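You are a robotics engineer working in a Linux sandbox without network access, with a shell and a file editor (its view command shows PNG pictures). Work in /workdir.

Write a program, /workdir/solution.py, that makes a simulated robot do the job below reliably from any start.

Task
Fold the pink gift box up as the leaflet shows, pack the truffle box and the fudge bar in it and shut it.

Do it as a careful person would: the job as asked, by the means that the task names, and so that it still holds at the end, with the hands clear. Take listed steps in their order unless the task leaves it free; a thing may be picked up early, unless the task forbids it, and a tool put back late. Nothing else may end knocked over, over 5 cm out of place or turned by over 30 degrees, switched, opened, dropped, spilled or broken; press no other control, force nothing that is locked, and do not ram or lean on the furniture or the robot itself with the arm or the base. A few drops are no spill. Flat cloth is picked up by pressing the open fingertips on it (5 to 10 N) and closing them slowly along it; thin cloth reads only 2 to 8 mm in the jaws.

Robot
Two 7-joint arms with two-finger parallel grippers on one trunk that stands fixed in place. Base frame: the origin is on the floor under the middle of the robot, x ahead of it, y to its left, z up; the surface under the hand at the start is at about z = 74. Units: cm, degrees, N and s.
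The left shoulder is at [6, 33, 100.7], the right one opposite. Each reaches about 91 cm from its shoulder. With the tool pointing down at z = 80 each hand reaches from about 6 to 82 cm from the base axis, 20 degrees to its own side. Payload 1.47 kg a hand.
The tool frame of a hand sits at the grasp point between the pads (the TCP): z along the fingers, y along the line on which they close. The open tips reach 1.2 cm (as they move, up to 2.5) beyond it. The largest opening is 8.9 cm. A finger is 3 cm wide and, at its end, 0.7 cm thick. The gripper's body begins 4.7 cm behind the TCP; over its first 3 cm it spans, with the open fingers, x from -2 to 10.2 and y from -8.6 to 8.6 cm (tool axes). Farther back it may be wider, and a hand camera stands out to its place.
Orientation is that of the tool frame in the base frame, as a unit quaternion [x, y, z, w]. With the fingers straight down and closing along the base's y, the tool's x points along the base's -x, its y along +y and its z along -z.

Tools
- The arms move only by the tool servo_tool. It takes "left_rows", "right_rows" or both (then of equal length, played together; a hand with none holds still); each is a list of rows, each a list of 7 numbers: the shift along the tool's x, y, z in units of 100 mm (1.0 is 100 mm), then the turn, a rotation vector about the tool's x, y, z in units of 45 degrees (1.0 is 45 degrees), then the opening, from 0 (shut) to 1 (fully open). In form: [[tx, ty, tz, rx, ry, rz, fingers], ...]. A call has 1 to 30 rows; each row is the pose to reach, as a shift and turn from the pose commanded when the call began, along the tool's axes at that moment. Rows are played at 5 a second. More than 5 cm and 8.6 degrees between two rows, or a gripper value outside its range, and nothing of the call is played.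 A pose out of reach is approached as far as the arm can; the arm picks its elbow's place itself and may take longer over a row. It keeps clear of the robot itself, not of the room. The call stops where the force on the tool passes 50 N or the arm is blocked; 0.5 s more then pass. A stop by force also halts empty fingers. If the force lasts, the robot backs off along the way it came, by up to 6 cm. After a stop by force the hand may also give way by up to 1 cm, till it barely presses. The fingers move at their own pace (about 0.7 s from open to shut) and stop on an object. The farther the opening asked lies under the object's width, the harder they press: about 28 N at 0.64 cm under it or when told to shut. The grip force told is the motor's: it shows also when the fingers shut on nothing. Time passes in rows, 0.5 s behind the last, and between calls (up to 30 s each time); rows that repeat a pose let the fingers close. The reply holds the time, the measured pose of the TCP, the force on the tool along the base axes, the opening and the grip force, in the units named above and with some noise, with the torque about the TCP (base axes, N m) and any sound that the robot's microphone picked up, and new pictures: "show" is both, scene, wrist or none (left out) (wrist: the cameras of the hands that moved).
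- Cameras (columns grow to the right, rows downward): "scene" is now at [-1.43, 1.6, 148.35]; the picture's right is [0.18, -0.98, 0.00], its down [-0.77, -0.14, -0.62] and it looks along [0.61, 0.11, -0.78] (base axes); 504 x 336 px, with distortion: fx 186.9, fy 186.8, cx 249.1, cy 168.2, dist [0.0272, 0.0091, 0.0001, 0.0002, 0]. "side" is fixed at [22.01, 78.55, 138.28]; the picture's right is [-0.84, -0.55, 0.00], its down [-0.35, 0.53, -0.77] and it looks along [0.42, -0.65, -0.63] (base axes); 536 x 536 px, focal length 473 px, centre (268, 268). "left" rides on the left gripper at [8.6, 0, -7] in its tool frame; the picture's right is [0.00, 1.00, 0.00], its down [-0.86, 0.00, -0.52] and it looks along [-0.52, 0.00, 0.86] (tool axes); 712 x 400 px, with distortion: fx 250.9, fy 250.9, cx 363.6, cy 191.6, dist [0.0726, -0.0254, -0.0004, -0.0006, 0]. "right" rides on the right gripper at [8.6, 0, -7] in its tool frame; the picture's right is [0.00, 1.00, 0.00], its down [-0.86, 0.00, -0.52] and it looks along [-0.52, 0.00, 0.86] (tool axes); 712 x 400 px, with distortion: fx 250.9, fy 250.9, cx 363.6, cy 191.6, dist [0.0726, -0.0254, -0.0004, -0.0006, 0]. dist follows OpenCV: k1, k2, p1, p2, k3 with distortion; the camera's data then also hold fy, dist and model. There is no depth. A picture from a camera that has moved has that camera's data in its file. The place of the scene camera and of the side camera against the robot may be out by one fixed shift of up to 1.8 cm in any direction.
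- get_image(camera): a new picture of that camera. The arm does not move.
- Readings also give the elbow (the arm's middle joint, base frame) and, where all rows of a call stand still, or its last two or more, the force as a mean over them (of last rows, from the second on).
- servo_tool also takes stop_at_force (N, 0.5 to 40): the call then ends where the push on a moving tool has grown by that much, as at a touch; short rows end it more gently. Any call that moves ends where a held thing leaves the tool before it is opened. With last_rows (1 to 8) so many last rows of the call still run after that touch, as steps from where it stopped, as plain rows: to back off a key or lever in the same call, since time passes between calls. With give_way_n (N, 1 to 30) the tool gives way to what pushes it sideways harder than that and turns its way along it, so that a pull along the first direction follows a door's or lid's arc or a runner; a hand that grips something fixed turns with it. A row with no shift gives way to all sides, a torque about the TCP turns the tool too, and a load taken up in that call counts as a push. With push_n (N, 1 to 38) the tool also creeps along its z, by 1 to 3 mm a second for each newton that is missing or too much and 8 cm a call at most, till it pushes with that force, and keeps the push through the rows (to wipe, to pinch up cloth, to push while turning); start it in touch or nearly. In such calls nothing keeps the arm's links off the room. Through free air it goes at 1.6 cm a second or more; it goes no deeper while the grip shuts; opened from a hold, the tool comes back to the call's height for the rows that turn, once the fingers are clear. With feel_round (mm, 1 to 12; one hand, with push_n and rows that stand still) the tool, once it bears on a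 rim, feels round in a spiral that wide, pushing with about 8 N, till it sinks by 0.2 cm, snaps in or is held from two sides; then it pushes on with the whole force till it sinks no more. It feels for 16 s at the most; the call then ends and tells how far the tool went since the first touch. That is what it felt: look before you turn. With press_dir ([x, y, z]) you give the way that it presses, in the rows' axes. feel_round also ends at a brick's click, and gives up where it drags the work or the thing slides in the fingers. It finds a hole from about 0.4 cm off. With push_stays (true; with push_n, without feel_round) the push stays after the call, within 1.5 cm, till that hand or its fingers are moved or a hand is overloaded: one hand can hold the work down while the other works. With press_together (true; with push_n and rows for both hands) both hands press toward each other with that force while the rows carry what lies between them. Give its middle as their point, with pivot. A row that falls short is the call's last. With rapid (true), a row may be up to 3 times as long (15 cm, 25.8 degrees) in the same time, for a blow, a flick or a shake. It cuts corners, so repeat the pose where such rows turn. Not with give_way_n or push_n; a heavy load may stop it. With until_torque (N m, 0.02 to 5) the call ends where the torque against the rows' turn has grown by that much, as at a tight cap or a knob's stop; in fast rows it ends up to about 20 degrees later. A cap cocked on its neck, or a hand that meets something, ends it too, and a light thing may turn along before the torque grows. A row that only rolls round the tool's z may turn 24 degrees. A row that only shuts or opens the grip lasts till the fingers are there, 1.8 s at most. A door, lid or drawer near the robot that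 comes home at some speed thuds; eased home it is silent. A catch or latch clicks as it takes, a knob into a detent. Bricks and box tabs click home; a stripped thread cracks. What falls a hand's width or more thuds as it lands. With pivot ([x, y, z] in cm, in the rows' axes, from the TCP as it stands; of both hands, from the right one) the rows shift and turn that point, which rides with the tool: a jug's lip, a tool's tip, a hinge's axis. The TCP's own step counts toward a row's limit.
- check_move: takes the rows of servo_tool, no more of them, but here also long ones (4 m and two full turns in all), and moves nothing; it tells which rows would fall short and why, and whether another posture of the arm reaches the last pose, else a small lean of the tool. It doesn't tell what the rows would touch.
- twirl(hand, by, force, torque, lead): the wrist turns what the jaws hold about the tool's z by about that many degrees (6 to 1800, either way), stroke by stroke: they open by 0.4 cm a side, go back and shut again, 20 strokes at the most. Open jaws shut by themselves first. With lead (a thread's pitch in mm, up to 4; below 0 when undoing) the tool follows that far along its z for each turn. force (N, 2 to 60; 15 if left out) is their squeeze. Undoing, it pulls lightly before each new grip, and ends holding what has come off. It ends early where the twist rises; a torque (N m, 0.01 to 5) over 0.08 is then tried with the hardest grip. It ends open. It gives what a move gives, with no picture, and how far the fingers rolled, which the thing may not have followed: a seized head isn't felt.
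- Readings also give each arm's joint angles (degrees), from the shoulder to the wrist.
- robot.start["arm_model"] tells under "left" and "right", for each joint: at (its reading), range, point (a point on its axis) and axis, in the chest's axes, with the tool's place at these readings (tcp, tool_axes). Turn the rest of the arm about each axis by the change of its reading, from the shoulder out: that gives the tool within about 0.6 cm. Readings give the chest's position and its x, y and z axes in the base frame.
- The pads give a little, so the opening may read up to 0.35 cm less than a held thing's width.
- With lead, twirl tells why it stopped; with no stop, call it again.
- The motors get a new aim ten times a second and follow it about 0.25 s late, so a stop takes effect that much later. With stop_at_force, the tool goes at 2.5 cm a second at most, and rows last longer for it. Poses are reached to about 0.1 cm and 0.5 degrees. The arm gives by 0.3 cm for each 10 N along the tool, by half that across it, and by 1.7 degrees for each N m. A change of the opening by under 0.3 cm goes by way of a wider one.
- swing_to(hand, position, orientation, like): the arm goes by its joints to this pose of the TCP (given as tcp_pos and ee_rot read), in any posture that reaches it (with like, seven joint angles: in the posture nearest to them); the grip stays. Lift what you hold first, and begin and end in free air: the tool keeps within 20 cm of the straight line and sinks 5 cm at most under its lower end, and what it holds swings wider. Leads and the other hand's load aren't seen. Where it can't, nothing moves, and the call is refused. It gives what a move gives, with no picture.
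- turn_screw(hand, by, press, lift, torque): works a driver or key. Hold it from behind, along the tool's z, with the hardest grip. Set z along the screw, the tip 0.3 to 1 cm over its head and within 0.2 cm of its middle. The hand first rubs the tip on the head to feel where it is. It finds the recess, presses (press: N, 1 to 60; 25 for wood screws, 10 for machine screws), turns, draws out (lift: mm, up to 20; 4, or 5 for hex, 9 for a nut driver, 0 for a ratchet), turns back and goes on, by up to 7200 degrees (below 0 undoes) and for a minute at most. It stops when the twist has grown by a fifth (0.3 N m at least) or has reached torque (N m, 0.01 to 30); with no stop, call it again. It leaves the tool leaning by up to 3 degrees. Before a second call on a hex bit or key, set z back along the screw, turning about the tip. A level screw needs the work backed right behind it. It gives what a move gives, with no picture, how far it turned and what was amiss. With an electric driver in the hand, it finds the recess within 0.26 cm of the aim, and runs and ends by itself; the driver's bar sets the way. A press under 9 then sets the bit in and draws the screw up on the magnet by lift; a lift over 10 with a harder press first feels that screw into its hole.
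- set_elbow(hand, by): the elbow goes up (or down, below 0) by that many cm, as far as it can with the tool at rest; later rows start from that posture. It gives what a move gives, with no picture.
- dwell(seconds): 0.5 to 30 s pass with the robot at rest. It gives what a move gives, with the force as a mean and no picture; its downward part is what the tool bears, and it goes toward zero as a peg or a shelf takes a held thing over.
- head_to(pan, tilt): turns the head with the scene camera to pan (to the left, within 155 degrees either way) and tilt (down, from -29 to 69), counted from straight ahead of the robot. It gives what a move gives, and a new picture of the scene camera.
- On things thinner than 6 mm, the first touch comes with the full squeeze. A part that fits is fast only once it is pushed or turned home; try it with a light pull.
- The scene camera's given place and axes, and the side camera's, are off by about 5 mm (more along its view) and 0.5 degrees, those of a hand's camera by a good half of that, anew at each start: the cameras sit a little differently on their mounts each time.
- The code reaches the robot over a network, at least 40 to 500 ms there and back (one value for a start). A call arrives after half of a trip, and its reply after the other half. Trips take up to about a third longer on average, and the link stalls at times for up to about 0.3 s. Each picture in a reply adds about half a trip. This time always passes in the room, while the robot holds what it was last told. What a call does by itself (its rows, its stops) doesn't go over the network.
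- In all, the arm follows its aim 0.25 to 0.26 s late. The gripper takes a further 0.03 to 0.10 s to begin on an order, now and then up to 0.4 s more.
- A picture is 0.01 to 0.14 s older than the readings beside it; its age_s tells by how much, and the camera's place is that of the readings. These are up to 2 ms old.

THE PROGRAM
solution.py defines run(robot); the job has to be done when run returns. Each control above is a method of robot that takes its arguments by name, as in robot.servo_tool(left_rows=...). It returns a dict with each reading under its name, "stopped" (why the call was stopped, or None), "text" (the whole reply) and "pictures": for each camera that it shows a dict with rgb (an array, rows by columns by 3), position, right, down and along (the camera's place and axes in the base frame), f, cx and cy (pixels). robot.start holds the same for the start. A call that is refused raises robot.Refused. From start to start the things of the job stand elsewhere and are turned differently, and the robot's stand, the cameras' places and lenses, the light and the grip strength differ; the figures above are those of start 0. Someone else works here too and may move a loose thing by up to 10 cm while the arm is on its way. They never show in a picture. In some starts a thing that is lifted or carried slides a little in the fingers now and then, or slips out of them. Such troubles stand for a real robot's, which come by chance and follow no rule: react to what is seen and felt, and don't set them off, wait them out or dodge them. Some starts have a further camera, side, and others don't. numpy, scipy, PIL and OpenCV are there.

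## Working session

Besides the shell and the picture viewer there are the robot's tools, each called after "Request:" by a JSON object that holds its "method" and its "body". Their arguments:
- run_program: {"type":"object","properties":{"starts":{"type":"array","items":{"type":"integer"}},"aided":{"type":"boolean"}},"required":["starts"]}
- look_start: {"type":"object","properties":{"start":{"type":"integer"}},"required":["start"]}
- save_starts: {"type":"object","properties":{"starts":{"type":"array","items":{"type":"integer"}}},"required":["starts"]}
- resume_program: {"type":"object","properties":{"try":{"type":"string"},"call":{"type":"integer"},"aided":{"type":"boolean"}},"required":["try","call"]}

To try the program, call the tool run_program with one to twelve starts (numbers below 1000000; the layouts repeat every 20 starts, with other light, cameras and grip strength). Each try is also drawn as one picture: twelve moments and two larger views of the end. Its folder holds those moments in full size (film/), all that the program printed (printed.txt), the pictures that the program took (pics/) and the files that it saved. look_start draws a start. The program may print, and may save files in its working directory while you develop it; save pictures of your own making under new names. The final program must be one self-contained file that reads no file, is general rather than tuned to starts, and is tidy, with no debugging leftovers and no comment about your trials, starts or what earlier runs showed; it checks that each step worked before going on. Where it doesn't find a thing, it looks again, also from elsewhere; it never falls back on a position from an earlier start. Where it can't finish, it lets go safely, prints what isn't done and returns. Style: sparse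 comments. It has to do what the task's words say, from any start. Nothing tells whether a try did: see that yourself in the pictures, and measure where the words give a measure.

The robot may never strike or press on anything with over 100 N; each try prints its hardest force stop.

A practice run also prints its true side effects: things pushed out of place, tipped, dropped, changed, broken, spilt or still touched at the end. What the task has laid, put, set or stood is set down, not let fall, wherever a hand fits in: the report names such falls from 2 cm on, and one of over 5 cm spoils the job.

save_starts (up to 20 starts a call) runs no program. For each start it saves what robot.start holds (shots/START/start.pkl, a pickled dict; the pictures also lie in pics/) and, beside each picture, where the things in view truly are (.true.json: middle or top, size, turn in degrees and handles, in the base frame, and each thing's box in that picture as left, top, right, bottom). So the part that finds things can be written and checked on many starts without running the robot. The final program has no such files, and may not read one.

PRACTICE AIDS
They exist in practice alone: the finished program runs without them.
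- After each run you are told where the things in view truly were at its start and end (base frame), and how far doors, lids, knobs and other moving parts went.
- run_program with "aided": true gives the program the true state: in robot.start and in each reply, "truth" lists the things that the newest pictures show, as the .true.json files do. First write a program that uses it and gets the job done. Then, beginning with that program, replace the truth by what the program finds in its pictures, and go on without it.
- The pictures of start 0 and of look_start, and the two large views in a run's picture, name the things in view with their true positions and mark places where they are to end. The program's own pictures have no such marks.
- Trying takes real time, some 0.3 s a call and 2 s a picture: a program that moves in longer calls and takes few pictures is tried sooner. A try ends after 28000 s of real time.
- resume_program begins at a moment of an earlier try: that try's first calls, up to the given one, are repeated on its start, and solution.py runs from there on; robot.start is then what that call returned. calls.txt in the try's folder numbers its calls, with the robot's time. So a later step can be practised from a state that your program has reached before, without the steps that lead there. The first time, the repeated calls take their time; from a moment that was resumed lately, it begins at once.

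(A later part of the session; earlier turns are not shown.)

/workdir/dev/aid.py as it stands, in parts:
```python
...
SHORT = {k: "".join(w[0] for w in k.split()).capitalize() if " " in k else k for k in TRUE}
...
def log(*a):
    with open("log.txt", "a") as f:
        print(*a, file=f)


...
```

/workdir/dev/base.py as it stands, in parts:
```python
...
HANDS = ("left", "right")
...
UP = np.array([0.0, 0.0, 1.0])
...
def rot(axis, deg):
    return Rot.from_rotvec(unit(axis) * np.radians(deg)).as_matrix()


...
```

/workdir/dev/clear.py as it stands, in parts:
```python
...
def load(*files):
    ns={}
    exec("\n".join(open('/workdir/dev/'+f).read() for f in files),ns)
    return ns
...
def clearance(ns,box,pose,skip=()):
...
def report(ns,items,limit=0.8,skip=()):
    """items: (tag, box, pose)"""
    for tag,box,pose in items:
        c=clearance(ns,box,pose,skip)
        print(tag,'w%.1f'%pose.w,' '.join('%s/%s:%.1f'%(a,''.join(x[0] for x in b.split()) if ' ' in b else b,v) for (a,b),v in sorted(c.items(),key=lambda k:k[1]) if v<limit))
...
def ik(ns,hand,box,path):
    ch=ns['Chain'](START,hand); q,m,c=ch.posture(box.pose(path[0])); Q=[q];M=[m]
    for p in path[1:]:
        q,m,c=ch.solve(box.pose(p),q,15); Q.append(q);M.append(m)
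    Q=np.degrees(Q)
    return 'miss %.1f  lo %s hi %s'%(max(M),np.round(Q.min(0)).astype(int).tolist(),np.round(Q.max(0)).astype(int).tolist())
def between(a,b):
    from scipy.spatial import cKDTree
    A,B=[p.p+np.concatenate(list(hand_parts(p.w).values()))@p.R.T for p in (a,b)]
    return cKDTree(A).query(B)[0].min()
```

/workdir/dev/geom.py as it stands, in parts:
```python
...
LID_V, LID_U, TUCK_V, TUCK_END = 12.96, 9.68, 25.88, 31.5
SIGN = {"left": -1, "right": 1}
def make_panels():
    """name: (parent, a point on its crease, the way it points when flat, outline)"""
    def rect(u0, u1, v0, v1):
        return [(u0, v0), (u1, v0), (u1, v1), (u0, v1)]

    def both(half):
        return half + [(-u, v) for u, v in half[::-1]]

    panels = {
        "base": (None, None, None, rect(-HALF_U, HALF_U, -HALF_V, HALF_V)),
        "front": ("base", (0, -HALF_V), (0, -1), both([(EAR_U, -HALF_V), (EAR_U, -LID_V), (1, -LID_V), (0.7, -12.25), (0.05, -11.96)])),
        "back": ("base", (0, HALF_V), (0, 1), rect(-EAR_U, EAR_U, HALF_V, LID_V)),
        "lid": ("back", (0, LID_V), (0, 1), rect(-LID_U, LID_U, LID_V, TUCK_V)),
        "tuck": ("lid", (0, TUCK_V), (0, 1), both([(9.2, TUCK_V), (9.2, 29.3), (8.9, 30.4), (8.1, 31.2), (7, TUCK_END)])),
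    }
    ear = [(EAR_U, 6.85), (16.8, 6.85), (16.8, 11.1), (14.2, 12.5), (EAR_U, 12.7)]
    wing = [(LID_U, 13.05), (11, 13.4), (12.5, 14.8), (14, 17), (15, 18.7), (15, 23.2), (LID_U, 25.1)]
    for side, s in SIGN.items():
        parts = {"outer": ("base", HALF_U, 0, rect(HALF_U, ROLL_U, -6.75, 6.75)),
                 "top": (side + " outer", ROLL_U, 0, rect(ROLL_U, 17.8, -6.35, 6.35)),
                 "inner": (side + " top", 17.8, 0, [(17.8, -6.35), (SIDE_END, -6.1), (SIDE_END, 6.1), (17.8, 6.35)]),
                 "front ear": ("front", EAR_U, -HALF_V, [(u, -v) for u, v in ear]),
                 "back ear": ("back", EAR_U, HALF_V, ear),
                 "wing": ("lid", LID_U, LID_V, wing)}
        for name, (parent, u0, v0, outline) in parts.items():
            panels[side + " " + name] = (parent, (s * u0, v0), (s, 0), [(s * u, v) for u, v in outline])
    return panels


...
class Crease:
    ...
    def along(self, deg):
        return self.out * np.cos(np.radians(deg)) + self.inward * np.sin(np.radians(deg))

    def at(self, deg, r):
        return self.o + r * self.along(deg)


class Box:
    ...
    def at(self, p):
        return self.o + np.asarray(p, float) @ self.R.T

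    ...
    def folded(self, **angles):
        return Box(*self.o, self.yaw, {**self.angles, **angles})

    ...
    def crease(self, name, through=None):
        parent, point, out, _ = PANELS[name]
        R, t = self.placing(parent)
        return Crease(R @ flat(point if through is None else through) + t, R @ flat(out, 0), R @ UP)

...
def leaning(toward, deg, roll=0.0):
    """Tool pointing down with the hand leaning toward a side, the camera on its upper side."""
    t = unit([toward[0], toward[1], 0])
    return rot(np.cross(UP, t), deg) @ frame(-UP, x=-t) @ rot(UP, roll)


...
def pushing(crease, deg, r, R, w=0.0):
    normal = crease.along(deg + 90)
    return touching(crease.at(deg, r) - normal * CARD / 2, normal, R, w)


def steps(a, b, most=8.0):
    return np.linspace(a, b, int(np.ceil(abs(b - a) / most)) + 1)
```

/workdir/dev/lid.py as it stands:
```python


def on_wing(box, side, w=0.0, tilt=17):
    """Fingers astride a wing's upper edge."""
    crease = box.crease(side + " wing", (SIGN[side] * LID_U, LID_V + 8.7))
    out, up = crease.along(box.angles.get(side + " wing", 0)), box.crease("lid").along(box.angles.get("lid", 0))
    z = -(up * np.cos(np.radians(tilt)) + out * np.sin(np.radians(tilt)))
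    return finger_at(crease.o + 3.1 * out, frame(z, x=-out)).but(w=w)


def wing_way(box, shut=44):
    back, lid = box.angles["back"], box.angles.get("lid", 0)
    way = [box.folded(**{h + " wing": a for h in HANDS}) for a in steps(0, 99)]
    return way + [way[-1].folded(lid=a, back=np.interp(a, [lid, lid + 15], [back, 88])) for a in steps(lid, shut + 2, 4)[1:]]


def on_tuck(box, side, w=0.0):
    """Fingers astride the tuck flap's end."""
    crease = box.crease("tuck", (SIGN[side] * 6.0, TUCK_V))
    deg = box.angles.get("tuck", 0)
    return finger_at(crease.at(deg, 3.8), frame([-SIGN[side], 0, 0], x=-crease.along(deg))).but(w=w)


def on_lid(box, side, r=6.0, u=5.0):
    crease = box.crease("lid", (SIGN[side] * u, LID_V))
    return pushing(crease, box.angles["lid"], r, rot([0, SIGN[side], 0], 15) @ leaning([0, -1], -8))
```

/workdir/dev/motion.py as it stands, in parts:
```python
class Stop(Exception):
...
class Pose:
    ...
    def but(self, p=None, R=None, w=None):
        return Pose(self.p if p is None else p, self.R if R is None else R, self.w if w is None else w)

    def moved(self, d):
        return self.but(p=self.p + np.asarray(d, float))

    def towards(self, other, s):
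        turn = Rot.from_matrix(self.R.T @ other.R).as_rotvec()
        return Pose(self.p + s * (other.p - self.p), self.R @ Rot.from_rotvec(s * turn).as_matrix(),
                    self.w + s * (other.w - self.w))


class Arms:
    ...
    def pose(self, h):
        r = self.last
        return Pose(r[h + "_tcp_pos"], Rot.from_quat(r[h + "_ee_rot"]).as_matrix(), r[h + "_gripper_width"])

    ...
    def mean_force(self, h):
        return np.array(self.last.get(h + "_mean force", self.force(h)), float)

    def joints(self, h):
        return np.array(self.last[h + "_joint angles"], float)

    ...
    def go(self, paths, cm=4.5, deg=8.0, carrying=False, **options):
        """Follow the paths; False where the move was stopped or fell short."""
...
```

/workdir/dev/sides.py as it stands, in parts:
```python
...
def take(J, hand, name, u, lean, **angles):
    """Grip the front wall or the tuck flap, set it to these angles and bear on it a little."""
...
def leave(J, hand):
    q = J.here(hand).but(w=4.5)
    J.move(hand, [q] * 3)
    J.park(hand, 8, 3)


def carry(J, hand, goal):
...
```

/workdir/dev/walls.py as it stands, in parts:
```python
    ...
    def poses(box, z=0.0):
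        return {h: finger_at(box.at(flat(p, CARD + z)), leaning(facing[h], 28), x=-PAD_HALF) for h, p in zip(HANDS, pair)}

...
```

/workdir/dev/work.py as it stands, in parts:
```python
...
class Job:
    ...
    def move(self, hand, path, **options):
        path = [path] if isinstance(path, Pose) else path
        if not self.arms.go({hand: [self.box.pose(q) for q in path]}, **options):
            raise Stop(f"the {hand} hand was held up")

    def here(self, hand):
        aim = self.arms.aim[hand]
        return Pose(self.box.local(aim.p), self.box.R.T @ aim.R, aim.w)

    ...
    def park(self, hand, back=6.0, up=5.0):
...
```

View /workdir/pics/a.png

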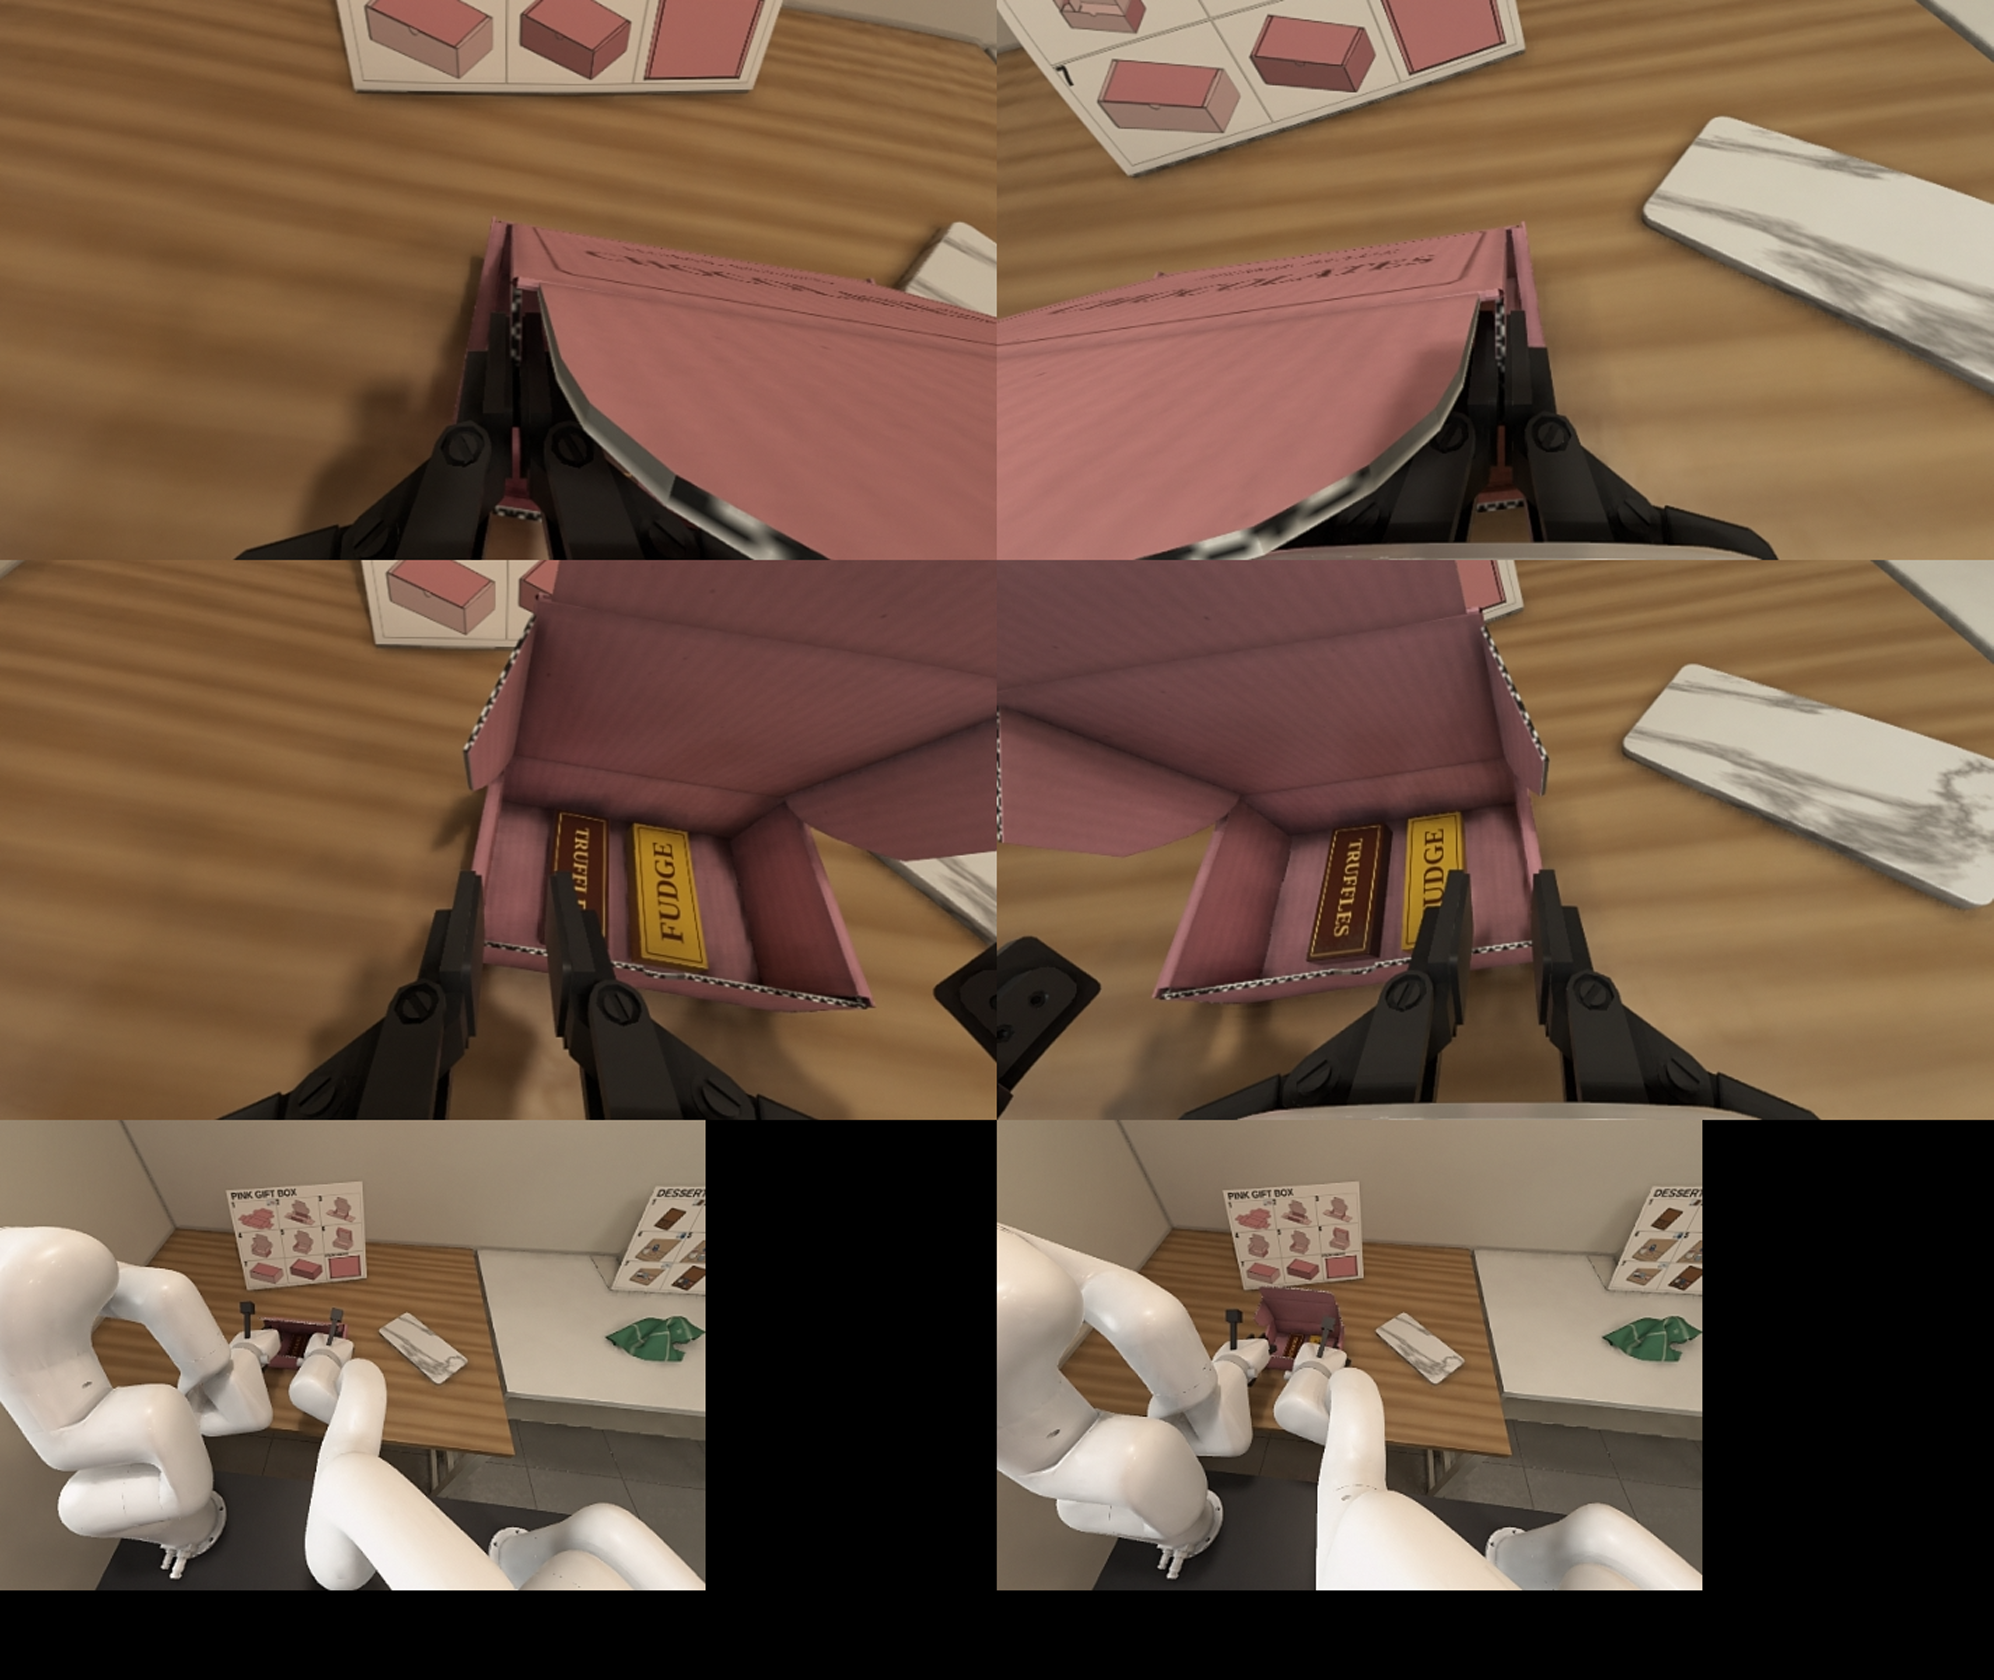

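```bash
cd /workdir/dev
python3 - <<'EOF'
s=open('lid.py').read()
s=s.replace("def on_lid(box, side, r=6.0, u=5.0):","def on_lid(box, side, r=5.8, u=2.5):")
s+='''

def off_wing(q, side):
    """Out from below the lid to beside the box."""
    s = SIGN[side]
    q = q.but(w=2.4)
    clear = q.moved(-3.2 * q.R[:, 2])
    return [q, q, clear, Pose(clear.p + [9 * s, 0, 3], rot(UP, 25 * s) @ rot([1, 0, 0], -20) @ q.R, 2.4)]


def at_tuck(box, r):
    return pushing(box.crease("tuck", (1.0, TUCK_V)), box.angles["tuck"], r, leaning([0.15, -1], 50))
'''
open('lid.py','w').write(s)
EOF
cat > t1.py <<'EOF'
from clear import *
ns=load('base.py','kin.py','motion.py','geom.py','work.py','walls.py','sides.py','lid.py','pack.py'); globals().update(ns)
tray={'front':89,'back':84,'lid':0}
for h in HANDS: tray.update({h+' outer':90,h+' top':80,h+' inner':99,h+' front ear':90,h+' back ear':90})
b=Box(52,18,74,-90,tray)
def sweep(tag,box,poses,hand=None,other=None):
    dense=[a.towards(c,s) for a,c in zip(poses,poses[1:]) for s in np.linspace(0,1,6)]
    print(tag,[ (lambda m:'%.1f %s'%(m[1],'/'.join(m[0])))(min((min(clearance(ns,box,q).items(),key=lambda k:k[1]) for q in dense[6*i:6*i+6]),key=lambda k:k[1])) for i in range(len(poses)-1)])
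    if other: print('   between %.1f'%min(between(q,other) for q in dense))
    if hand: print('  ',ik(ns,hand,box,dense))
s=wing_way(b)[-1]; t=s.folded(**{'left wing':90,'right wing':90})
L=off_wing(on_wing(s,'left'),'left')[1:]; q=on_lid(t,'left'); n=t.crease('lid').along(t.angles['lid']-90)
sweep('left',t,L+[q.moved([-14,-2,9]),q.moved([0,1,7]),q.moved(1.0*n)],'left',on_wing(s,'right'))
R=off_wing(on_wing(s,'right'),'right')[1:]; g=on_tuck(t,'right',3.5)
sweep('right',t,R+[g.moved([9,0,0]),g],'right',q)
sweep('roll',t.folded(tuck=92),[on_tuck(t.folded(tuck=a),'right') for a in (0,45,92)],'right',q)
t2=t.folded(tuck=50); g=on_tuck(t.folded(tuck=62),'right',2.6); t3=t.folded(lid=56,tuck=38)
sweep('front',t2,[g,g.moved([7,0,0]),at_tuck(t3,4.2).moved([10,-5,5]),at_tuck(t3,4.2).moved([0,-3,4])],'right',q)
for l,T,r in ((56,45,4.2),(56,80,4.2),(56,112,4.2),(62,112,4.2),(66,112,3.4),(70,108,2.6)):
    k=t.folded(lid=l,tuck=T); report(ns,[('%d/%d'%(l,T),k,at_tuck(k,r))],1.5,('tuck',)); print('    between %.1f'%between(at_tuck(k,r),on_lid(k,'left')), np.round(k.crease('tuck').at(T,5.62),2), ik(ns,'right',k,[at_tuck(k,r)]))
EOF
python3 t1.py; grep -E "^4(2[5-9]|3[0-3]) " ../runs/029_start7/calls.txt
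```

```text
left ['0.2 pad-/left wing', '1.1 pad+/left wing', '5.5 link+/tuck', '5.4 pad-/left wing', '1.0 pad-/lid']
   between 4.4
   miss 5.7  lo [-35, -9, -45, 26, -150, -95, 6] hi [26, 67, 2, 176, 27, -31, 175]
right ['0.2 pad+/right wing', '1.1 pad-/right wing', '5.2 pad-/tuck', '1.6 pad+/tuck']
   between 7.1
   miss 0.0  lo [-60, 1, -6, 117, -93, 0, 24] hi [66, 98, 83, 142, 14, 50, 143]
roll ['0.9 pad+/tuck', '0.0 pad+/tuck']
   between 8.0
   miss 0.0  lo [17, 26, 7, 121, 110, 75, -115] hi [19, 35, 9, 124, 111, 76, -17]
front ['0.0 pad-/tuck', '3.2 pad-/tuck', '8.1 pad+/lid']
   between 9.5
   miss 0.0  lo [8, 3, 1, 83, -80, -82, -73] hi [69, 59, 23, 153, 109, -31, 90]
56/45 w0.0 
    between 8.4 [ 0.   -9.13 13.17] miss 0.0  lo [68, 21, -7, 112, -74, 38, 112] hi [68, 21, -7, 112, -74, 38, 112]
56/80 w0.0 
    between 7.5 [ 0.   -7.62 10.15] miss 0.0  lo [68, 25, -8, 111, -76, 36, 116] hi [68, 25, -8, 111, -76, 36, 116]
56/112 w0.0 pad+/front:1.2 pad-/front:1.2
    between 6.4 [ 0.   -4.94  8.6 ] miss 0.0  lo [68, 29, -9, 110, -80, 34, 120] hi [68, 29, -9, 110, -80, 34, 120]
62/112 w0.0 pad+/front:0.1 pad-/front:0.2
    between 6.1 [ 0.   -5.1   7.35] miss 0.0  lo [69, 30, -9, 110, -82, 34, 123] hi [69, 30, -9, 110, -82, 34, 123]
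66/112 w0.0 pad+/front:0.2 pad-/front:0.3
    between 6.0 [ 0.   -5.13  6.51] miss 0.0  lo [69, 30, -9, 110, -82, 34, 123] hi [69, 30, -9, 110, -82, 34, 123]
70/108 w0.0 pad+/front:0.3 pad-/front:0.4
    between 6.2 [ 0.   -5.5   5.69] miss 0.0  lo [69, 30, -9, 111, -82, 34, 123] hi [69, 30, -9, 111, -82, 34, 123]
425 544.6 s servo_tool
426 544.7 s get_image
427 544.8 s get_image
428 545.0 s get_image
429 549.0 s servo_tool
430 549.1 s get_image
431 549.2 s get_image
432 549.4 s get_image
433 551.0 s servo_tool
```

```bash
cd /workdir/dev; python3 - <<'EOF'
s=open('lid.py').read()
s=s[:s.index("def off_wing")]+'''def beside(side, w):
    return Pose([22 * SIGN[side], -1, 17], leaning([SIGN[side], -0.5], 10) @ rot(UP, 63 * SIGN[side]), w)


def off_wing(q, side):
    """Out from below the lid to beside the box."""
    q = q.but(w=2.4)
    clear = q.moved(-3.2 * q.R[:, 2])
    return [q, q, clear, Pose(clear.p + [7.5 * SIGN[side], 0, 1], rot([1, 0, 0], -14) @ q.R, 2.4), beside(side, 2.4)]


def at_tuck(box):
    crease = box.crease("tuck", (1.0, TUCK_V))
    return pushing(crease, box.angles["tuck"], min(4.2, crease.o[2] - 8.5), leaning([0.15, -1], 42))
'''
open('lid.py','w').write(s)
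EOF
cat > t1.py <<'EOF'
from clear import *
ns=load('base.py','kin.py','motion.py','geom.py','work.py','walls.py','sides.py','lid.py','pack.py'); globals().update(ns)
tray={'front':89,'back':84,'lid':0}
for h in HANDS: tray.update({h+' outer':90,h+' top':80,h+' inner':99,h+' front ear':90,h+' back ear':90})
b=Box(52,18,74,-90,tray)
print(np.round(beside('left',0).R,2),np.round(beside('right',0).R,2))
s=wing_way(b)[-1]; t=s.folded(**{'left wing':90,'right wing':90})
L=off_wing(on_wing(s,'left'),'left')[1:]; q=on_lid(t,'left'); n=t.crease('lid').along(t.angles['lid']-90)
sweep(ns,'left',t,(L+[q.moved([0,1,7]),q.moved(1.0*n)])[::-1],'left',on_wing(s,'right'))
R=off_wing(on_wing(s,'right'),'right')[1:]; g=on_tuck(t,'right',3.5)
sweep(ns,'right',t,R+[g.moved([9,0,0]),g],'right',q)
t2=t.folded(tuck=50); g=on_tuck(t.folded(tuck=62),'right',2.6); t3=t.folded(lid=56,tuck=38)
sweep(ns,'front',t2,[g,g.moved([8,0,0]),beside('right',0),at_tuck(t3).moved([8,-5,4]),at_tuck(t3).moved([0,-3,4])],'right',q)
for l,T in ((56,45),(56,80),(56,112),(62,112),(66,112),(70,108)):
    k=t.folded(lid=l,tuck=T); report(ns,[('%d/%d'%(l,T),k,at_tuck(k))],1.5,('tuck',)); print('    between %.1f'%between(at_tuck(k),on_lid(k,'left')))
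EOF
cat >> clear.py <<'EOF'
def sweep(ns,tag,box,poses,hand=None,other=None):
    dense=[a.towards(c,s) for a,c in zip(poses,poses[1:]) for s in np.linspace(0,1,6)]
    print(tag,[ (lambda m:'%.1f %s'%(m[1],'/'.join(m[0])))(min((min(clearance(ns,box,q).items(),key=lambda k:k[1]) for q in dense[6*i:6*i+6]),key=lambda k:k[1])) for i in range(len(poses)-1)])
    if other: print('   between %.1f'%min(between(q,other) for q in dense))
    if hand: print('  ',ik(ns,hand,box,dense))
EOF
python3 t1.py
```

```text
[[ 0.    0.99  0.16]
 [ 1.   -0.01  0.08]
 [ 0.08  0.15 -0.98]] [[-0.    0.99 -0.16]
 [ 1.    0.01  0.08]
 [ 0.08 -0.15 -0.98]]
left ['1.0 pad-/lid', '3.0 pad-/left wing', '2.8 link+/tuck', '0.9 pad+/left wing', '0.2 pad-/left wing']
   between 4.4
   miss 0.0  lo [-13, -17, -14, 99, 8, -68, -21] hi [26, 21, 2, 175, 27, 71, 11]
right ['0.2 pad+/right wing', '0.9 pad-/right wing', '2.8 link-/tuck', '6.1 pad+/lid', '1.6 pad+/tuck']
   between 7.1
   miss 0.0  lo [8, 5, -6, 117, -91, 24, -17] hi [66, 26, 7, 132, 111, 82, 143]
front ['0.0 pad-/tuck', '4.9 pad-/tuck', '4.6 pad-/tuck', '7.7 pad+/lid']
   between 9.5
   miss 8.9  lo [7, 29, -104, 74, -130, -82, 87] hi [120, 76, 7, 116, -71, -52, 175]
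56/45 w0.0 
    between 6.9
56/80 w0.0 
    between 6.1
56/112 w0.0 
    between 4.7
62/112 w0.0 pad+/front:0.5 pad-/front:0.6
    between 4.4
66/112 w0.0 pad+/front:0.3 pad-/front:0.4
    between 4.3
70/108 w0.0 pad+/front:0.6 pad-/front:0.6
    between 4.4
```

```bash
cd /workdir/dev; python3 - <<'EOF'
s=open('lid.py').read()
s=s.replace("leaning([SIGN[side], -0.5], 10) @ rot(UP, 63 * SIGN[side])","rot([0, SIGN[side], 0], 10) @ leaning([0, -1], 5)")
open('lid.py','w').write(s)
EOF
cat > e13.py <<'EOF'


def state(J, tag, cams=("left", "right", "scene")):
    box = J.box
    J.see(tag, cams)
    seen, J.box = J.box, box
    log("     ", " ".join("%s=%.0f" % (SHORT[k], seen.angles[k]) for k in ("front", "back", "lid", "tuck", "left wing", "right wing")),
        [(round(J.arms.last[h + "_gripper_width"], 2), np.round(J.box.R.T @ J.arms.mean_force(h), 1).tolist()) for h in HANDS],
        [np.round(J.arms.joints(h)[4:]).astype(int).tolist() for h in HANDS])


@guarded
def run(J):
    box = J.box = J.box.folded(lid=44, back=90, tuck=0)
    state(J, "start")
    hold = on_lid(box, "left")
    n = box.crease("lid").along(box.angles["lid"] - 90)
    J.move("left", [J.here("left").but(w=2.4)] + off_wing(J.here("left"), "left") + [hold.moved([0, 1, 7]), hold.moved(1.5 * n)])
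    J.move("left", [hold] * 3, cm=0.6)
    state(J, "on lid")
    J.move("right", [J.here("right").but(w=2.4)] + off_wing(J.here("right"), "right"))
    state(J, "right off")
    grip = on_tuck(box, "right", 4.0)
    J.move("right", [grip.moved([9, 0, 0]), grip.moved([4, 0, 0]), grip, grip, grip.but(w=0), grip.but(w=0)])
    state(J, "tuck gripped")
    for a, b in ((0, 45), (45, 92)):
        path = [on_tuck(box.folded(tuck=t), "right") for t in steps(a, b)]
        J.move("right", path + path[-1:] * 2)
        state(J, "tuck")
    path = [on_tuck(box.folded(tuck=t), "right") for t in steps(92, 56)]
    J.move("right", path + [path[-1].but(w=2.4)] * 2 + [path[-1].but(w=2.4).moved([8, 0, 0]), beside("right", 0)])
    state(J, "tuck left")
    path = [on_lid(box.folded(lid=a), "left") for a in steps(44, 56, 4)]
    J.move("left", path + path[-1:] * 2)
    state(J, "lid 56")
    box = box.folded(lid=56)
    first = at_tuck(box.folded(tuck=36))
    path = [at_tuck(box.folded(tuck=t)) for t in steps(36, 112)]
    J.move("right", [first.moved([8, -5, 4]), first.moved([0, -3, 3])] + path + path[-1:] * 2, cm=3.5)
    state(J, "tuck in")
    for way in ([(59, 112), (62, 112), (64, 112)], [(66, 111), (68, 109), (70, 107)]):
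        way = [box.folded(lid=a, tuck=t) for a, t in way + way[-1:] * 2]
        J.arms.go({"left": [box.pose(on_lid(b, "left")) for b in way], "right": [box.pose(at_tuck(b)) for b in way]})
        state(J, "entering")
    q = J.here("right")
    J.move("right", [q.moved([0, -1.5, 0.5]), q.moved([0, -4, 2]), q.moved([10, -5, 6]), beside("right", 0)], cm=3)
    J.park("right", 0, 0)
    state(J, "entered")
    for a, b in ((70, 82), (82, 88), (88, 91), (91, 94)):
        path = [on_lid(box.folded(lid=a), "left") for a in steps(a, b, 3)]
        J.move("left", path + path[-1:] * 3)
        state(J, "shutting")
        if J.arms.mean_force("left")[2] > 22:
            break
    q = J.here("left")
    J.move("left", [q.moved([0, 0, z]) for z in (0.3, 0.6, 1, 2, 4, 8)] + [beside("left", 0)])
    J.park("left", 0, 0)
    state(J, "end")
    J.arms.robot.dwell(seconds=20)
    state(J, "later")
EOF
./build.sh base.py kin.py motion.py geom.py work.py walls.py sides.py table.py pack.py lid.py aid.py e13.py
```

```text
(no output)
```

Request:
{"method": "resume_program", "body": {"try": "029_start7", "call": 432, "aided": true}}

```text
start 7: the program ran to its end; ended at 639 s after 81 calls; force stops 0; side effects: none; picture: runs/030_start7/film.png
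truly, at the start (base frame, cm): pink gift box middle [48.2, 17.1, 74.1], turned -87.0 degrees; truffle box middle [61.8, -11.3, 76.1], turned 131.0 degrees; pink gift box inside top [48.6, 17.2, 74.3], turned -87.0 degrees; fudge bar middle [54.0, -19.0, 76.1], turned 138.0 degrees; pink gift box left front ear middle [37.7, 30.0, 74.1], turned to -0.0 degrees (shut 90.0, open 0.0); pink gift box left outer wall middle [47.4, 31.1, 74.1], turned to 0.0 degrees (shut 90.0, open 0.0); pink gift box right inner wall middle [49.5, -3.7, 74.1], turned to 0.0 degrees (shut 90.0, open 0.0); pink gift box left wall top middle [47.2, 34.6, 74.1], turned to 0.0 degrees (shut 90.0, open 0.0); marble slab middle [57.9, -15.2, 74.6], turned 135.0 degrees; pink gift box front wall middle [38.4, 16.6, 74.1], turned to 0.0 degrees (shut 90.0, open 0.0); pink gift box left inner wall middle [47.0, 38.0, 74.1], turned to 0.0 degrees (shut 90.0, open 0.0); pink gift box right wall top middle [49.3, -0.3, 74.1], turned to 0.0 degrees (shut 90.0, open 0.0); pink gift box left back ear middle [57.1, 31.2, 74.1], turned to 0.0 degrees (shut 90.0, open 0.0); pink gift box right front ear middle [39.4, 3.1, 74.1], turned to -0.0 degrees (shut 90.0, open 0.0); pink gift box right outer wall middle [49.0, 3.2, 74.1], turned to 0.0 degrees (shut 90.0, open 0.0); pink gift box back wall middle [58.0, 17.7, 74.1], turned to -0.0 degrees (shut 90.0, open 0.0)
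truly, at the end (base frame, cm): pink gift box middle [44.3, 17.0, 74.1], turned -77.0 degrees; truffle box middle [43.9, 20.4, 75.2], turned -169.0 degrees; pink gift box inside top [44.7, 17.1, 74.3], turned -77.0 degrees; fudge bar middle [45.3, 14.0, 75.2], turned 12.0 degrees; pink gift box right lid wing middle [48.1, 7.5, 85.6], turned to 79.6 degrees (shut 90.0, open 0.0); pink gift box left lid wing middle [43.7, 27.3, 85.6], turned to 79.5 degrees (shut 90.0, open 0.0); pink gift box right wall top middle [46.6, 6.7, 80.5], turned to 80.6 degrees (shut 90.0, open 0.0); pink gift box left wall top middle [42.0, 27.3, 80.5], turned to 81.4 degrees (shut 90.0, open 0.0); pink gift box right outer wall middle [46.7, 6.4, 77.3], turned to 89.6 degrees (shut 90.0, open 0.0); pink gift box right inner wall middle [46.5, 7.1, 77.5], turned to 98.7 degrees (shut 90.0, open 0.0); marble slab middle [57.9, -15.2, 74.6], turned 135.0 degrees; pink gift box tuck flap middle [44.3, 17.0, 94.8], turned to 0.7 degrees (shut 90.0, open 0.0); pink gift box left outer wall middle [42.0, 27.6, 77.3], turned to 89.6 degrees (shut 90.0, open 0.0); pink gift box left inner wall middle [42.1, 26.9, 77.4], turned to 97.9 degrees (shut 90.0, open 0.0); pink gift box left front ear middle [38.4, 26.5, 77.3], turned to 89.6 degrees (shut 90.0, open 0.0); pink gift box lid middle [48.1, 17.8, 86.4], turned to 23.2 degrees (shut 90.0, open 0.0)
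truly, parts that move: pink gift box left front ear turns from 90 (shut) to 0 (open) degrees: -0 at the start, -0 to 89.6 on the way, 89.6 at the end; pink gift box left outer wall turns from 90 (shut) to 0 (open) degrees: 0 at the start, 0 to 89.6 on the way, 89.6 at the end; pink gift box right inner wall turns from 90 (shut) to 0 (open) degrees: 0 at the start, 0 to 98.9 on the way, 98.7 at the end; pink gift box left wall top turns from 90 (shut) to 0 (open) degrees: 0 at the start, 0 to 81.5 on the way, 81.4 at the end; pink gift box front wall turns from 90 (shut) to 0 (open) degrees: 0 at the start, 0 to 88.3 on the way, 88.3 at the end; pink gift box left inner wall turns from 90 (shut) to 0 (open) degrees: 0 at the start, 0 to 97.9 on the way, 97.9 at the end; pink gift box right wall top turns from 90 (shut) to 0 (open) degrees: 0 at the start, 0 to 80.6 on the way, 80.6 at the end; pink gift box left back ear turns from 90 (shut) to 0 (open) degrees: 0 at the start, 0 to 89.6 on the way, 89.6 at the end
```

```bash
cd /workdir/dev; ./lg 1 260
```

```text
== 030_start7/
start [t=549] front=88 back=91 lid=42 Lo=90 Lt=81 Li=98 Lfe=90 Lbe=90 Lw=100 Ro=90 Rt=80 Ri=99 Rw=98 moved [-0.0, 0.3] -0.5
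start [t=549] back=91 lid=42
      front=88 back=91 lid=42 tuck=1 Lw=100 Rw=98 [(0.28, [0.3, -0.8, -1.4]), (0.31, [-0.6, 1.2, 4.0])] [[28, -74, -5], [8, 7, 82]]
on lid [t=557] back=91 lid=42 Lw=88 moved [0.1, -0.1] 0.6
      front=88 back=91 lid=42 tuck=1 Lw=88 Rw=99 [(0.02, [-0.1, 0.1, 0.0]), (0.26, [1.1, -0.6, 3.6])] [[-19, 61, 22], [8, 7, 83]]
right off [t=560] back=91 lid=32 Lw=86 Rw=86 moved [-0.0, -1.0] 2.1
      front=88 back=91 lid=32 tuck=1 Lw=86 Rw=86 [(0.02, [0.6, 0.9, 0.3]), (2.41, [-0.4, 0.3, 0.3])] [[-19, 61, 22], [25, 46, 15]]
tuck gripped [t=566] back=91 lid=26 Lw=83 Rw=83 moved [-0.1, -1.6] 3.4
      front=88 back=91 lid=26 tuck=1 Lw=83 Rw=83 [(0.02, [-0.0, 0.2, 0.2]), (0.0, [-0.3, 0.2, -0.2])] [[-19, 61, 22], [120, 87, -12]]
tuck [t=569] back=91 lid=25 Lw=82 Rw=83 moved [-0.1, -1.6] 3.7
      front=88 back=91 lid=25 tuck=1 Lw=82 Rw=83 [(0.02, [-0.1, 0.4, 0.5]), (0.0, [0.2, -0.2, 0.2])] [[-19, 61, 22], [123, 91, -60]]
tuck [t=572] back=91 lid=23 Lw=80 Rw=80 moved [-0.0, -1.8] 5.5
      front=88 back=91 lid=23 tuck=1 Lw=80 Rw=80 [(0.02, [-0.2, 1.1, 1.0]), (0.0, [0.1, -0.9, 0.0])] [[-19, 61, 22], [127, 97, -106]]
tuck left [t=577] back=91 lid=23 Lw=80 Rw=80 moved [-0.0, -1.8] 5.5
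      front=88 back=91 lid=23 tuck=1 Lw=80 Rw=80 [(0.02, [0.4, -1.0, -1.2]), (0.0, [-0.4, -0.1, -0.1])] [[-19, 61, 22], [31, 48, 11]]
lid 56 [t=580] back=91 lid=23 Lw=80 Rw=80 moved [0.2, -3.0] 6.7
      front=88 back=91 lid=23 tuck=1 Lw=80 Rw=80 [(0.02, [0.2, 0.2, 0.0]), (0.0, [0.1, -0.1, -0.2])] [[-19, 59, 22], [31, 48, 11]]
tuck in [t=585] back=91 lid=23 Lw=80 Rw=80 Rfe=90 moved [0.2, -3.0] 6.9
      front=88 back=91 lid=23 tuck=1 Lw=80 Rw=80 [(0.02, [-0.3, 0.3, 0.1]), (0.0, [-0.1, 0.3, -0.2])] [[-19, 59, 22], [11, 14, 55]]
entering [t=587] back=91 lid=24 Lw=80 Rw=80 Rfe=90 moved [0.2, -3.8] 7.7
      front=88 back=91 lid=24 tuck=1 Lw=80 Rw=80 [(0.02, [-0.5, 0.1, 0.2]), (0.0, [0.0, 0.1, -0.1])] [[-19, 58, 22], [11, 13, 56]]
entering [t=589] back=91 lid=24 Lw=80 Rw=80 Rfe=90 moved [0.3, -4.3] 8.4
      front=88 back=91 lid=24 tuck=1 Lw=80 Rw=80 [(0.02, [-0.3, 1.0, 0.8]), (0.0, [-0.1, 0.0, 0.5])] [[-19, 57, 22], [11, 13, 56]]
   reposture right [ 95.  -5. -65. 124.   3.  49.  28.]
entered [t=599] back=91 lid=23 Lw=80 Rw=80 moved [0.4, -4.4] 8.7
      front=88 back=91 lid=23 tuck=1 Lw=80 Rw=80 [(0.02, [0.1, -0.2, 0.1]), (8.87, [0.1, 0.1, 0.2])] [[-19, 57, 22], [65, 59, -118]]
shutting [t=602] back=91 lid=23 Lw=80 Rw=80 moved [0.7, -6.3] 10.5
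      front=88 back=91 lid=23 tuck=1 Lw=80 Rw=80 [(0.02, [-0.2, 0.2, 0.3]), (8.87, [0.1, 0.1, 0.1])] [[-19, 54, 22], [65, 59, -118]]
shutting [t=604] back=91 lid=23 Lw=80 Rw=80 moved [1.0, -7.4] 11.8
      front=88 back=91 lid=23 tuck=1 Lw=80 Rw=80 [(0.02, [-0.0, 0.2, 0.2]), (8.87, [-0.0, 0.2, 0.0])] [[-19, 53, 22], [65, 59, -118]]
shutting [t=606] back=91 lid=23 Lw=80 Rw=80 moved [1.0, -7.7] 12.5
      front=88 back=91 lid=23 tuck=1 Lw=80 Rw=80 [(0.02, [-0.4, 0.8, 0.8]), (8.87, [0.2, -0.1, 0.2])] [[-19, 52, 22], [65, 59, -118]]
shutting [t=608] back=91 lid=23 Lw=80 Rw=80 moved [1.1, -8.0] 13.0
      front=88 back=91 lid=23 tuck=1 Lw=80 Rw=80 [(0.02, [0.1, 0.6, 0.6]), (8.87, [-0.0, -0.2, 0.2])] [[-19, 52, 22], [65, 59, -118]]
   reposture left [ 60. -28. -72. 126. -18.  61.  -2.]
end [t=618] lid=23 Lw=80 Rw=80 moved [1.1, -8.0] 13.0
      front=88 back=91 lid=23 tuck=1 Lw=80 Rw=80 [(8.88, [0.1, 0.1, 0.1]), (8.87, [0.2, -0.3, 0.2])] [[39, 93, -136], [65, 59, -118]]
later [t=618] lid=23 Lw=80 Rw=80 moved [1.1, -8.0] 13.0
      front=88 back=91 lid=23 tuck=1 Lw=80 Rw=80 [(8.88, [0.1, 0.1, 0.1]), (8.87, [0.2, -0.3, 0.2])] [[39, 93, -136], [65, 59, -118]]
```

```bash
cd /workdir/dev
python3 - <<'EOF'
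s=open('lid.py').read()
a=s.index("def wing_way"); b=s.index("def on_tuck")
s=s[:a]+'''def wing_way(box):
    back, lid = box.angles["back"], box.angles.get("lid", 0)
    way = [box.folded(**{h + " wing": a for h in HANDS}) for a in steps(0, 98)]
    way += [way[-1].folded(lid=a, back=np.interp(a, [lid, lid + 15], [back, 89])) for a in steps(lid, 56, 5)[1:]]
    return way + [way[-1].folded(lid=a, **{h + " wing": w for h in HANDS}) for a, w in ((56, 98), (51, 95), (46, 92), (41, 89), (37, 88))]


'''+s[b:]
s=s.replace("rot([1, 0, 0], -14) @ q.R","rot([1, 0, 0], -10) @ q.R")
open('lid.py','w').write(s)
EOF
cat > e14.py <<'EOF'


def state(J, tag, cams=("left", "right", "scene"), keep=False):
    box = J.box
    J.see(tag, cams)
    seen = J.box
    if not keep:
        J.box = box
    log("     ", " ".join("%s=%.0f" % (SHORT[k], seen.angles[k]) for k in ("front", "back", "lid", "tuck", "left wing", "right wing")),
        [(round(J.arms.last[h + "_gripper_width"], 2), np.round(J.box.R.T @ J.arms.mean_force(h), 1).tolist()) for h in HANDS],
        [np.round(J.arms.joints(h)[4:]).astype(int).tolist() for h in HANDS])


def both(J, paths, **options):
    if not J.arms.go({h: [J.box.pose(q) for q in path] for h, path in paths.items()}, **options):
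        raise Stop("held up")


def fold_wings(J):
    way = wing_way(J.box)
    first = {h: on_wing(way[0], h, 3.0) for h in HANDS}
    both(J, {h: [q.moved(-8 * q.R[:, 2] + [4 * SIGN[h], 0, 0]), q.moved(-5 * q.R[:, 2])] for h, q in first.items()})
    both(J, {h: [q, q] + [q.but(w=0)] * 3 for h, q in first.items()}, cm=2)
    both(J, {h: [on_wing(b, h) for b in way[:-4]] for h in HANDS})
    state(J, "wings")
    both(J, {h: [on_wing(b, h) for b in way[-4:]] + off_wing(on_wing(way[-1], h), h) for h in HANDS})
    state(J, "off", keep=True)


def bend_tuck(J):
    box = J.box
    hold = on_lid(box, "left")
    n = box.crease("lid").along(box.angles["lid"] - 90)
    J.move("left", [hold.moved([-8, 5, 8]), hold.moved(2 * n + [0, 0, 3]), hold.moved(1.0 * n), hold.moved(0.5 * n), hold.moved(0.1 * n)])
    grip = on_tuck(box, "right", 4.0)
    J.move("right", [grip.moved([9, 0, 0]), grip.moved([4, 0, 0]), grip, grip, grip.but(w=0), grip.but(w=0)])
    state(J, "tuck gripped")
    if J.arms.last["right_gripper_width"] < 0.15:
        raise Stop("no tuck")
    for a, b in ((0, 45), (45, 95)):
        path = [on_tuck(box.folded(tuck=t), "right") for t in steps(a, b)]
        J.move("right", path + path[-1:] * 2)
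        state(J, "tuck")
    path = [on_tuck(box.folded(tuck=t), "right") for t in steps(95, 52)]
    J.move("right", path + [path[-1].but(w=2.0)] * 2 + [path[-1].but(w=2.0).moved([8, 0, 0]), beside("right", 0)])
    state(J, "tuck left", keep=True)


def shut(J):
    box = J.box
    lid, tuck = box.angles["lid"], box.angles["tuck"]
    first = at_tuck(box.folded(tuck=tuck - 8))
    J.move("right", [first.moved([10, -4, 5]), first.moved([0, -1, 3]), first], cm=3.5)

    def follow(states):
        way = [box.folded(lid=a, tuck=t) for a, t in states + states[-1:] * 2]
        both(J, {"left": [on_lid(b, "left") for b in way], "right": [at_tuck(b) for b in way]}, cm=1.2)

    for part in ([(lid, tuck), (41, 62), (48, 72)], [(52, 85), (55, 100)], [(57, 110), (59, 116), (63, 116)], [(66, 114), (68, 111), (70, 108)]):
        follow(part)
        state(J, "tucking %d %d" % part[-1])
    q = J.here("right")
    J.move("right", [q.moved([0, -1.5, 0.5]), q.moved([0, -4, 2]), q.moved([10, -5, 6]), beside("right", 0)], cm=3)
    J.park("right", 0, 0)
    state(J, "entered")
    for a, b in ((70, 82), (82, 88), (88, 91), (91, 94)):
        path = [on_lid(box.folded(lid=a), "left") for a in steps(a, b, 3)]
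        J.move("left", path + path[-1:] * 3)
        state(J, "shutting")
        if J.arms.mean_force("left")[2] > 22:
            break
    q = J.here("left")
    J.move("left", [q.moved([0, 0, z]) for z in (0.3, 0.6, 1, 2, 4, 8)] + [beside("left", 0)])
    J.park("left", 0, 0)
    state(J, "end")
    J.arms.robot.dwell(seconds=20)
    state(J, "later")


@guarded
def run(J):
    take(J, "right", "front", 4, 20, front=89)
    carry(J, "right", Box(56, 16, 74, -90))
    leave(J, "right")
    J.see("carried", ("left", "right", "scene"))
    fold_wings(J)
    bend_tuck(J)
    shut(J)
EOF
./build.sh base.py kin.py motion.py geom.py work.py walls.py sides.py table.py pack.py lid.py aid.py e14.py; grep -E " 52[89]\.[0-9] s" ../runs/029_start7/calls.txt
```

```text
406 528.6 s servo_tool
407 528.7 s get_image
408 528.8 s get_image
```

Request:
{"method": "resume_program", "body": {"try": "029_start7", "call": 408, "aided": true}}

```text
start 7: the program ran to its end; ended at 565 s after 23 calls; force stops 0; side effects: none; picture: runs/031_start7/film.png
truly, at the start (base frame, cm): pink gift box middle [48.2, 17.1, 74.1], turned -87.0 degrees; truffle box middle [61.8, -11.3, 76.1], turned 131.0 degrees; pink gift box inside top [48.6, 17.2, 74.3], turned -87.0 degrees; fudge bar middle [54.0, -19.0, 76.1], turned 138.0 degrees; pink gift box left front ear middle [37.7, 30.0, 74.1], turned to -0.0 degrees (shut 90.0, open 0.0); pink gift box left outer wall middle [47.4, 31.1, 74.1], turned to 0.0 degrees (shut 90.0, open 0.0); pink gift box right inner wall middle [49.5, -3.7, 74.1], turned to 0.0 degrees (shut 90.0, open 0.0); pink gift box left wall top middle [47.2, 34.6, 74.1], turned to 0.0 degrees (shut 90.0, open 0.0); marble slab middle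 [57.9, -15.2, 74.6], turned 135.0 degrees; pink gift box front wall middle [38.4, 16.6, 74.1], turned to 0.0 degrees (shut 90.0, open 0.0); pink gift box left inner wall middle [47.0, 38.0, 74.1], turned to 0.0 degrees (shut 90.0, open 0.0); pink gift box right wall top middle [49.3, -0.3, 74.1], turned to 0.0 degrees (shut 90.0, open 0.0); pink gift box left back ear middle [57.1, 31.2, 74.1], turned to 0.0 degrees (shut 90.0, open 0.0); pink gift box right front ear middle [39.4, 3.1, 74.1], turned to -0.0 degrees (shut 90.0, open 0.0); pink gift box right outer wall middle [49.0, 3.2, 74.1], turned to 0.0 degrees (shut 90.0, open 0.0); pink gift box back wall middle [58.0, 17.7, 74.1], turned to -0.0 degrees (shut 90.0, open 0.0)
truly, at the end (base frame, cm): pink gift box middle [56.1, 16.2, 74.1], turned -90.0 degrees; truffle box middle [56.0, 19.5, 75.2], turned 178.0 degrees; pink gift box inside top [56.5, 16.2, 74.3], turned -90.0 degrees; fudge bar middle [55.7, 13.1, 75.2], turned -1.0 degrees; pink gift box left lid wing middle [56.8, 26.0, 84.5], turned to 86.2 degrees (shut 90.0, open 0.0); pink gift box right lid wing middle [56.9, 6.3, 84.5], turned to 86.2 degrees (shut 90.0, open 0.0); pink gift box left wall top middle [56.1, 26.7, 80.5], turned to 81.4 degrees (shut 90.0, open 0.0); pink gift box right wall top middle [56.2, 5.7, 80.5], turned to 80.5 degrees (shut 90.0, open 0.0); pink gift box left outer wall middle [56.1, 27.0, 77.3], turned to 89.6 degrees (shut 90.0, open 0.0); pink gift box right outer wall middle [56.2, 5.3, 77.3], turned to 89.6 degrees (shut 90.0, open 0.0); pink gift box left inner wall middle [56.1, 26.3, 77.4], turned to 97.9 degrees (shut 90.0, open 0.0); pink gift box tuck flap middle [53.4, 16.2, 93.2], turned to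 0.8 degrees (shut 90.0, open 0.0); pink gift box right inner wall middle [56.2, 6.0, 77.5], turned to 98.7 degrees (shut 90.0, open 0.0); pink gift box lid middle [58.8, 16.2, 85.7], turned to 34.5 degrees (shut 90.0, open 0.0); marble slab middle [57.9, -15.2, 74.6], turned 135.0 degrees; pink gift box back wall middle [62.7, 16.2, 77.3], turned to 91.2 degrees (shut 90.0, open 0.0)
truly, parts that move: pink gift box left front ear turns from 90 (shut) to 0 (open) degrees: -0 at the start, -0 to 89.6 on the way, 89.6 at the end; pink gift box left outer wall turns from 90 (shut) to 0 (open) degrees: 0 at the start, 0 to 89.6 on the way, 89.6 at the end; pink gift box right inner wall turns from 90 (shut) to 0 (open) degrees: 0 at the start, 0 to 98.9 on the way, 98.7 at the end; pink gift box left wall top turns from 90 (shut) to 0 (open) degrees: 0 at the start, 0 to 81.5 on the way, 81.4 at the end; pink gift box front wall turns from 90 (shut) to 0 (open) degrees: 0 at the start, 0 to 88.6 on the way, 88.6 at the end; pink gift box left inner wall turns from 90 (shut) to 0 (open) degrees: 0 at the start, 0 to 97.9 on the way, 97.9 at the end; pink gift box right wall top turns from 90 (shut) to 0 (open) degrees: 0 at the start, 0 to 80.5 on the way, 80.5 at the end; pink gift box left back ear turns from 90 (shut) to 0 (open) degrees: 0 at the start, 0 to 89.6 on the way, 89.6 at the end
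```

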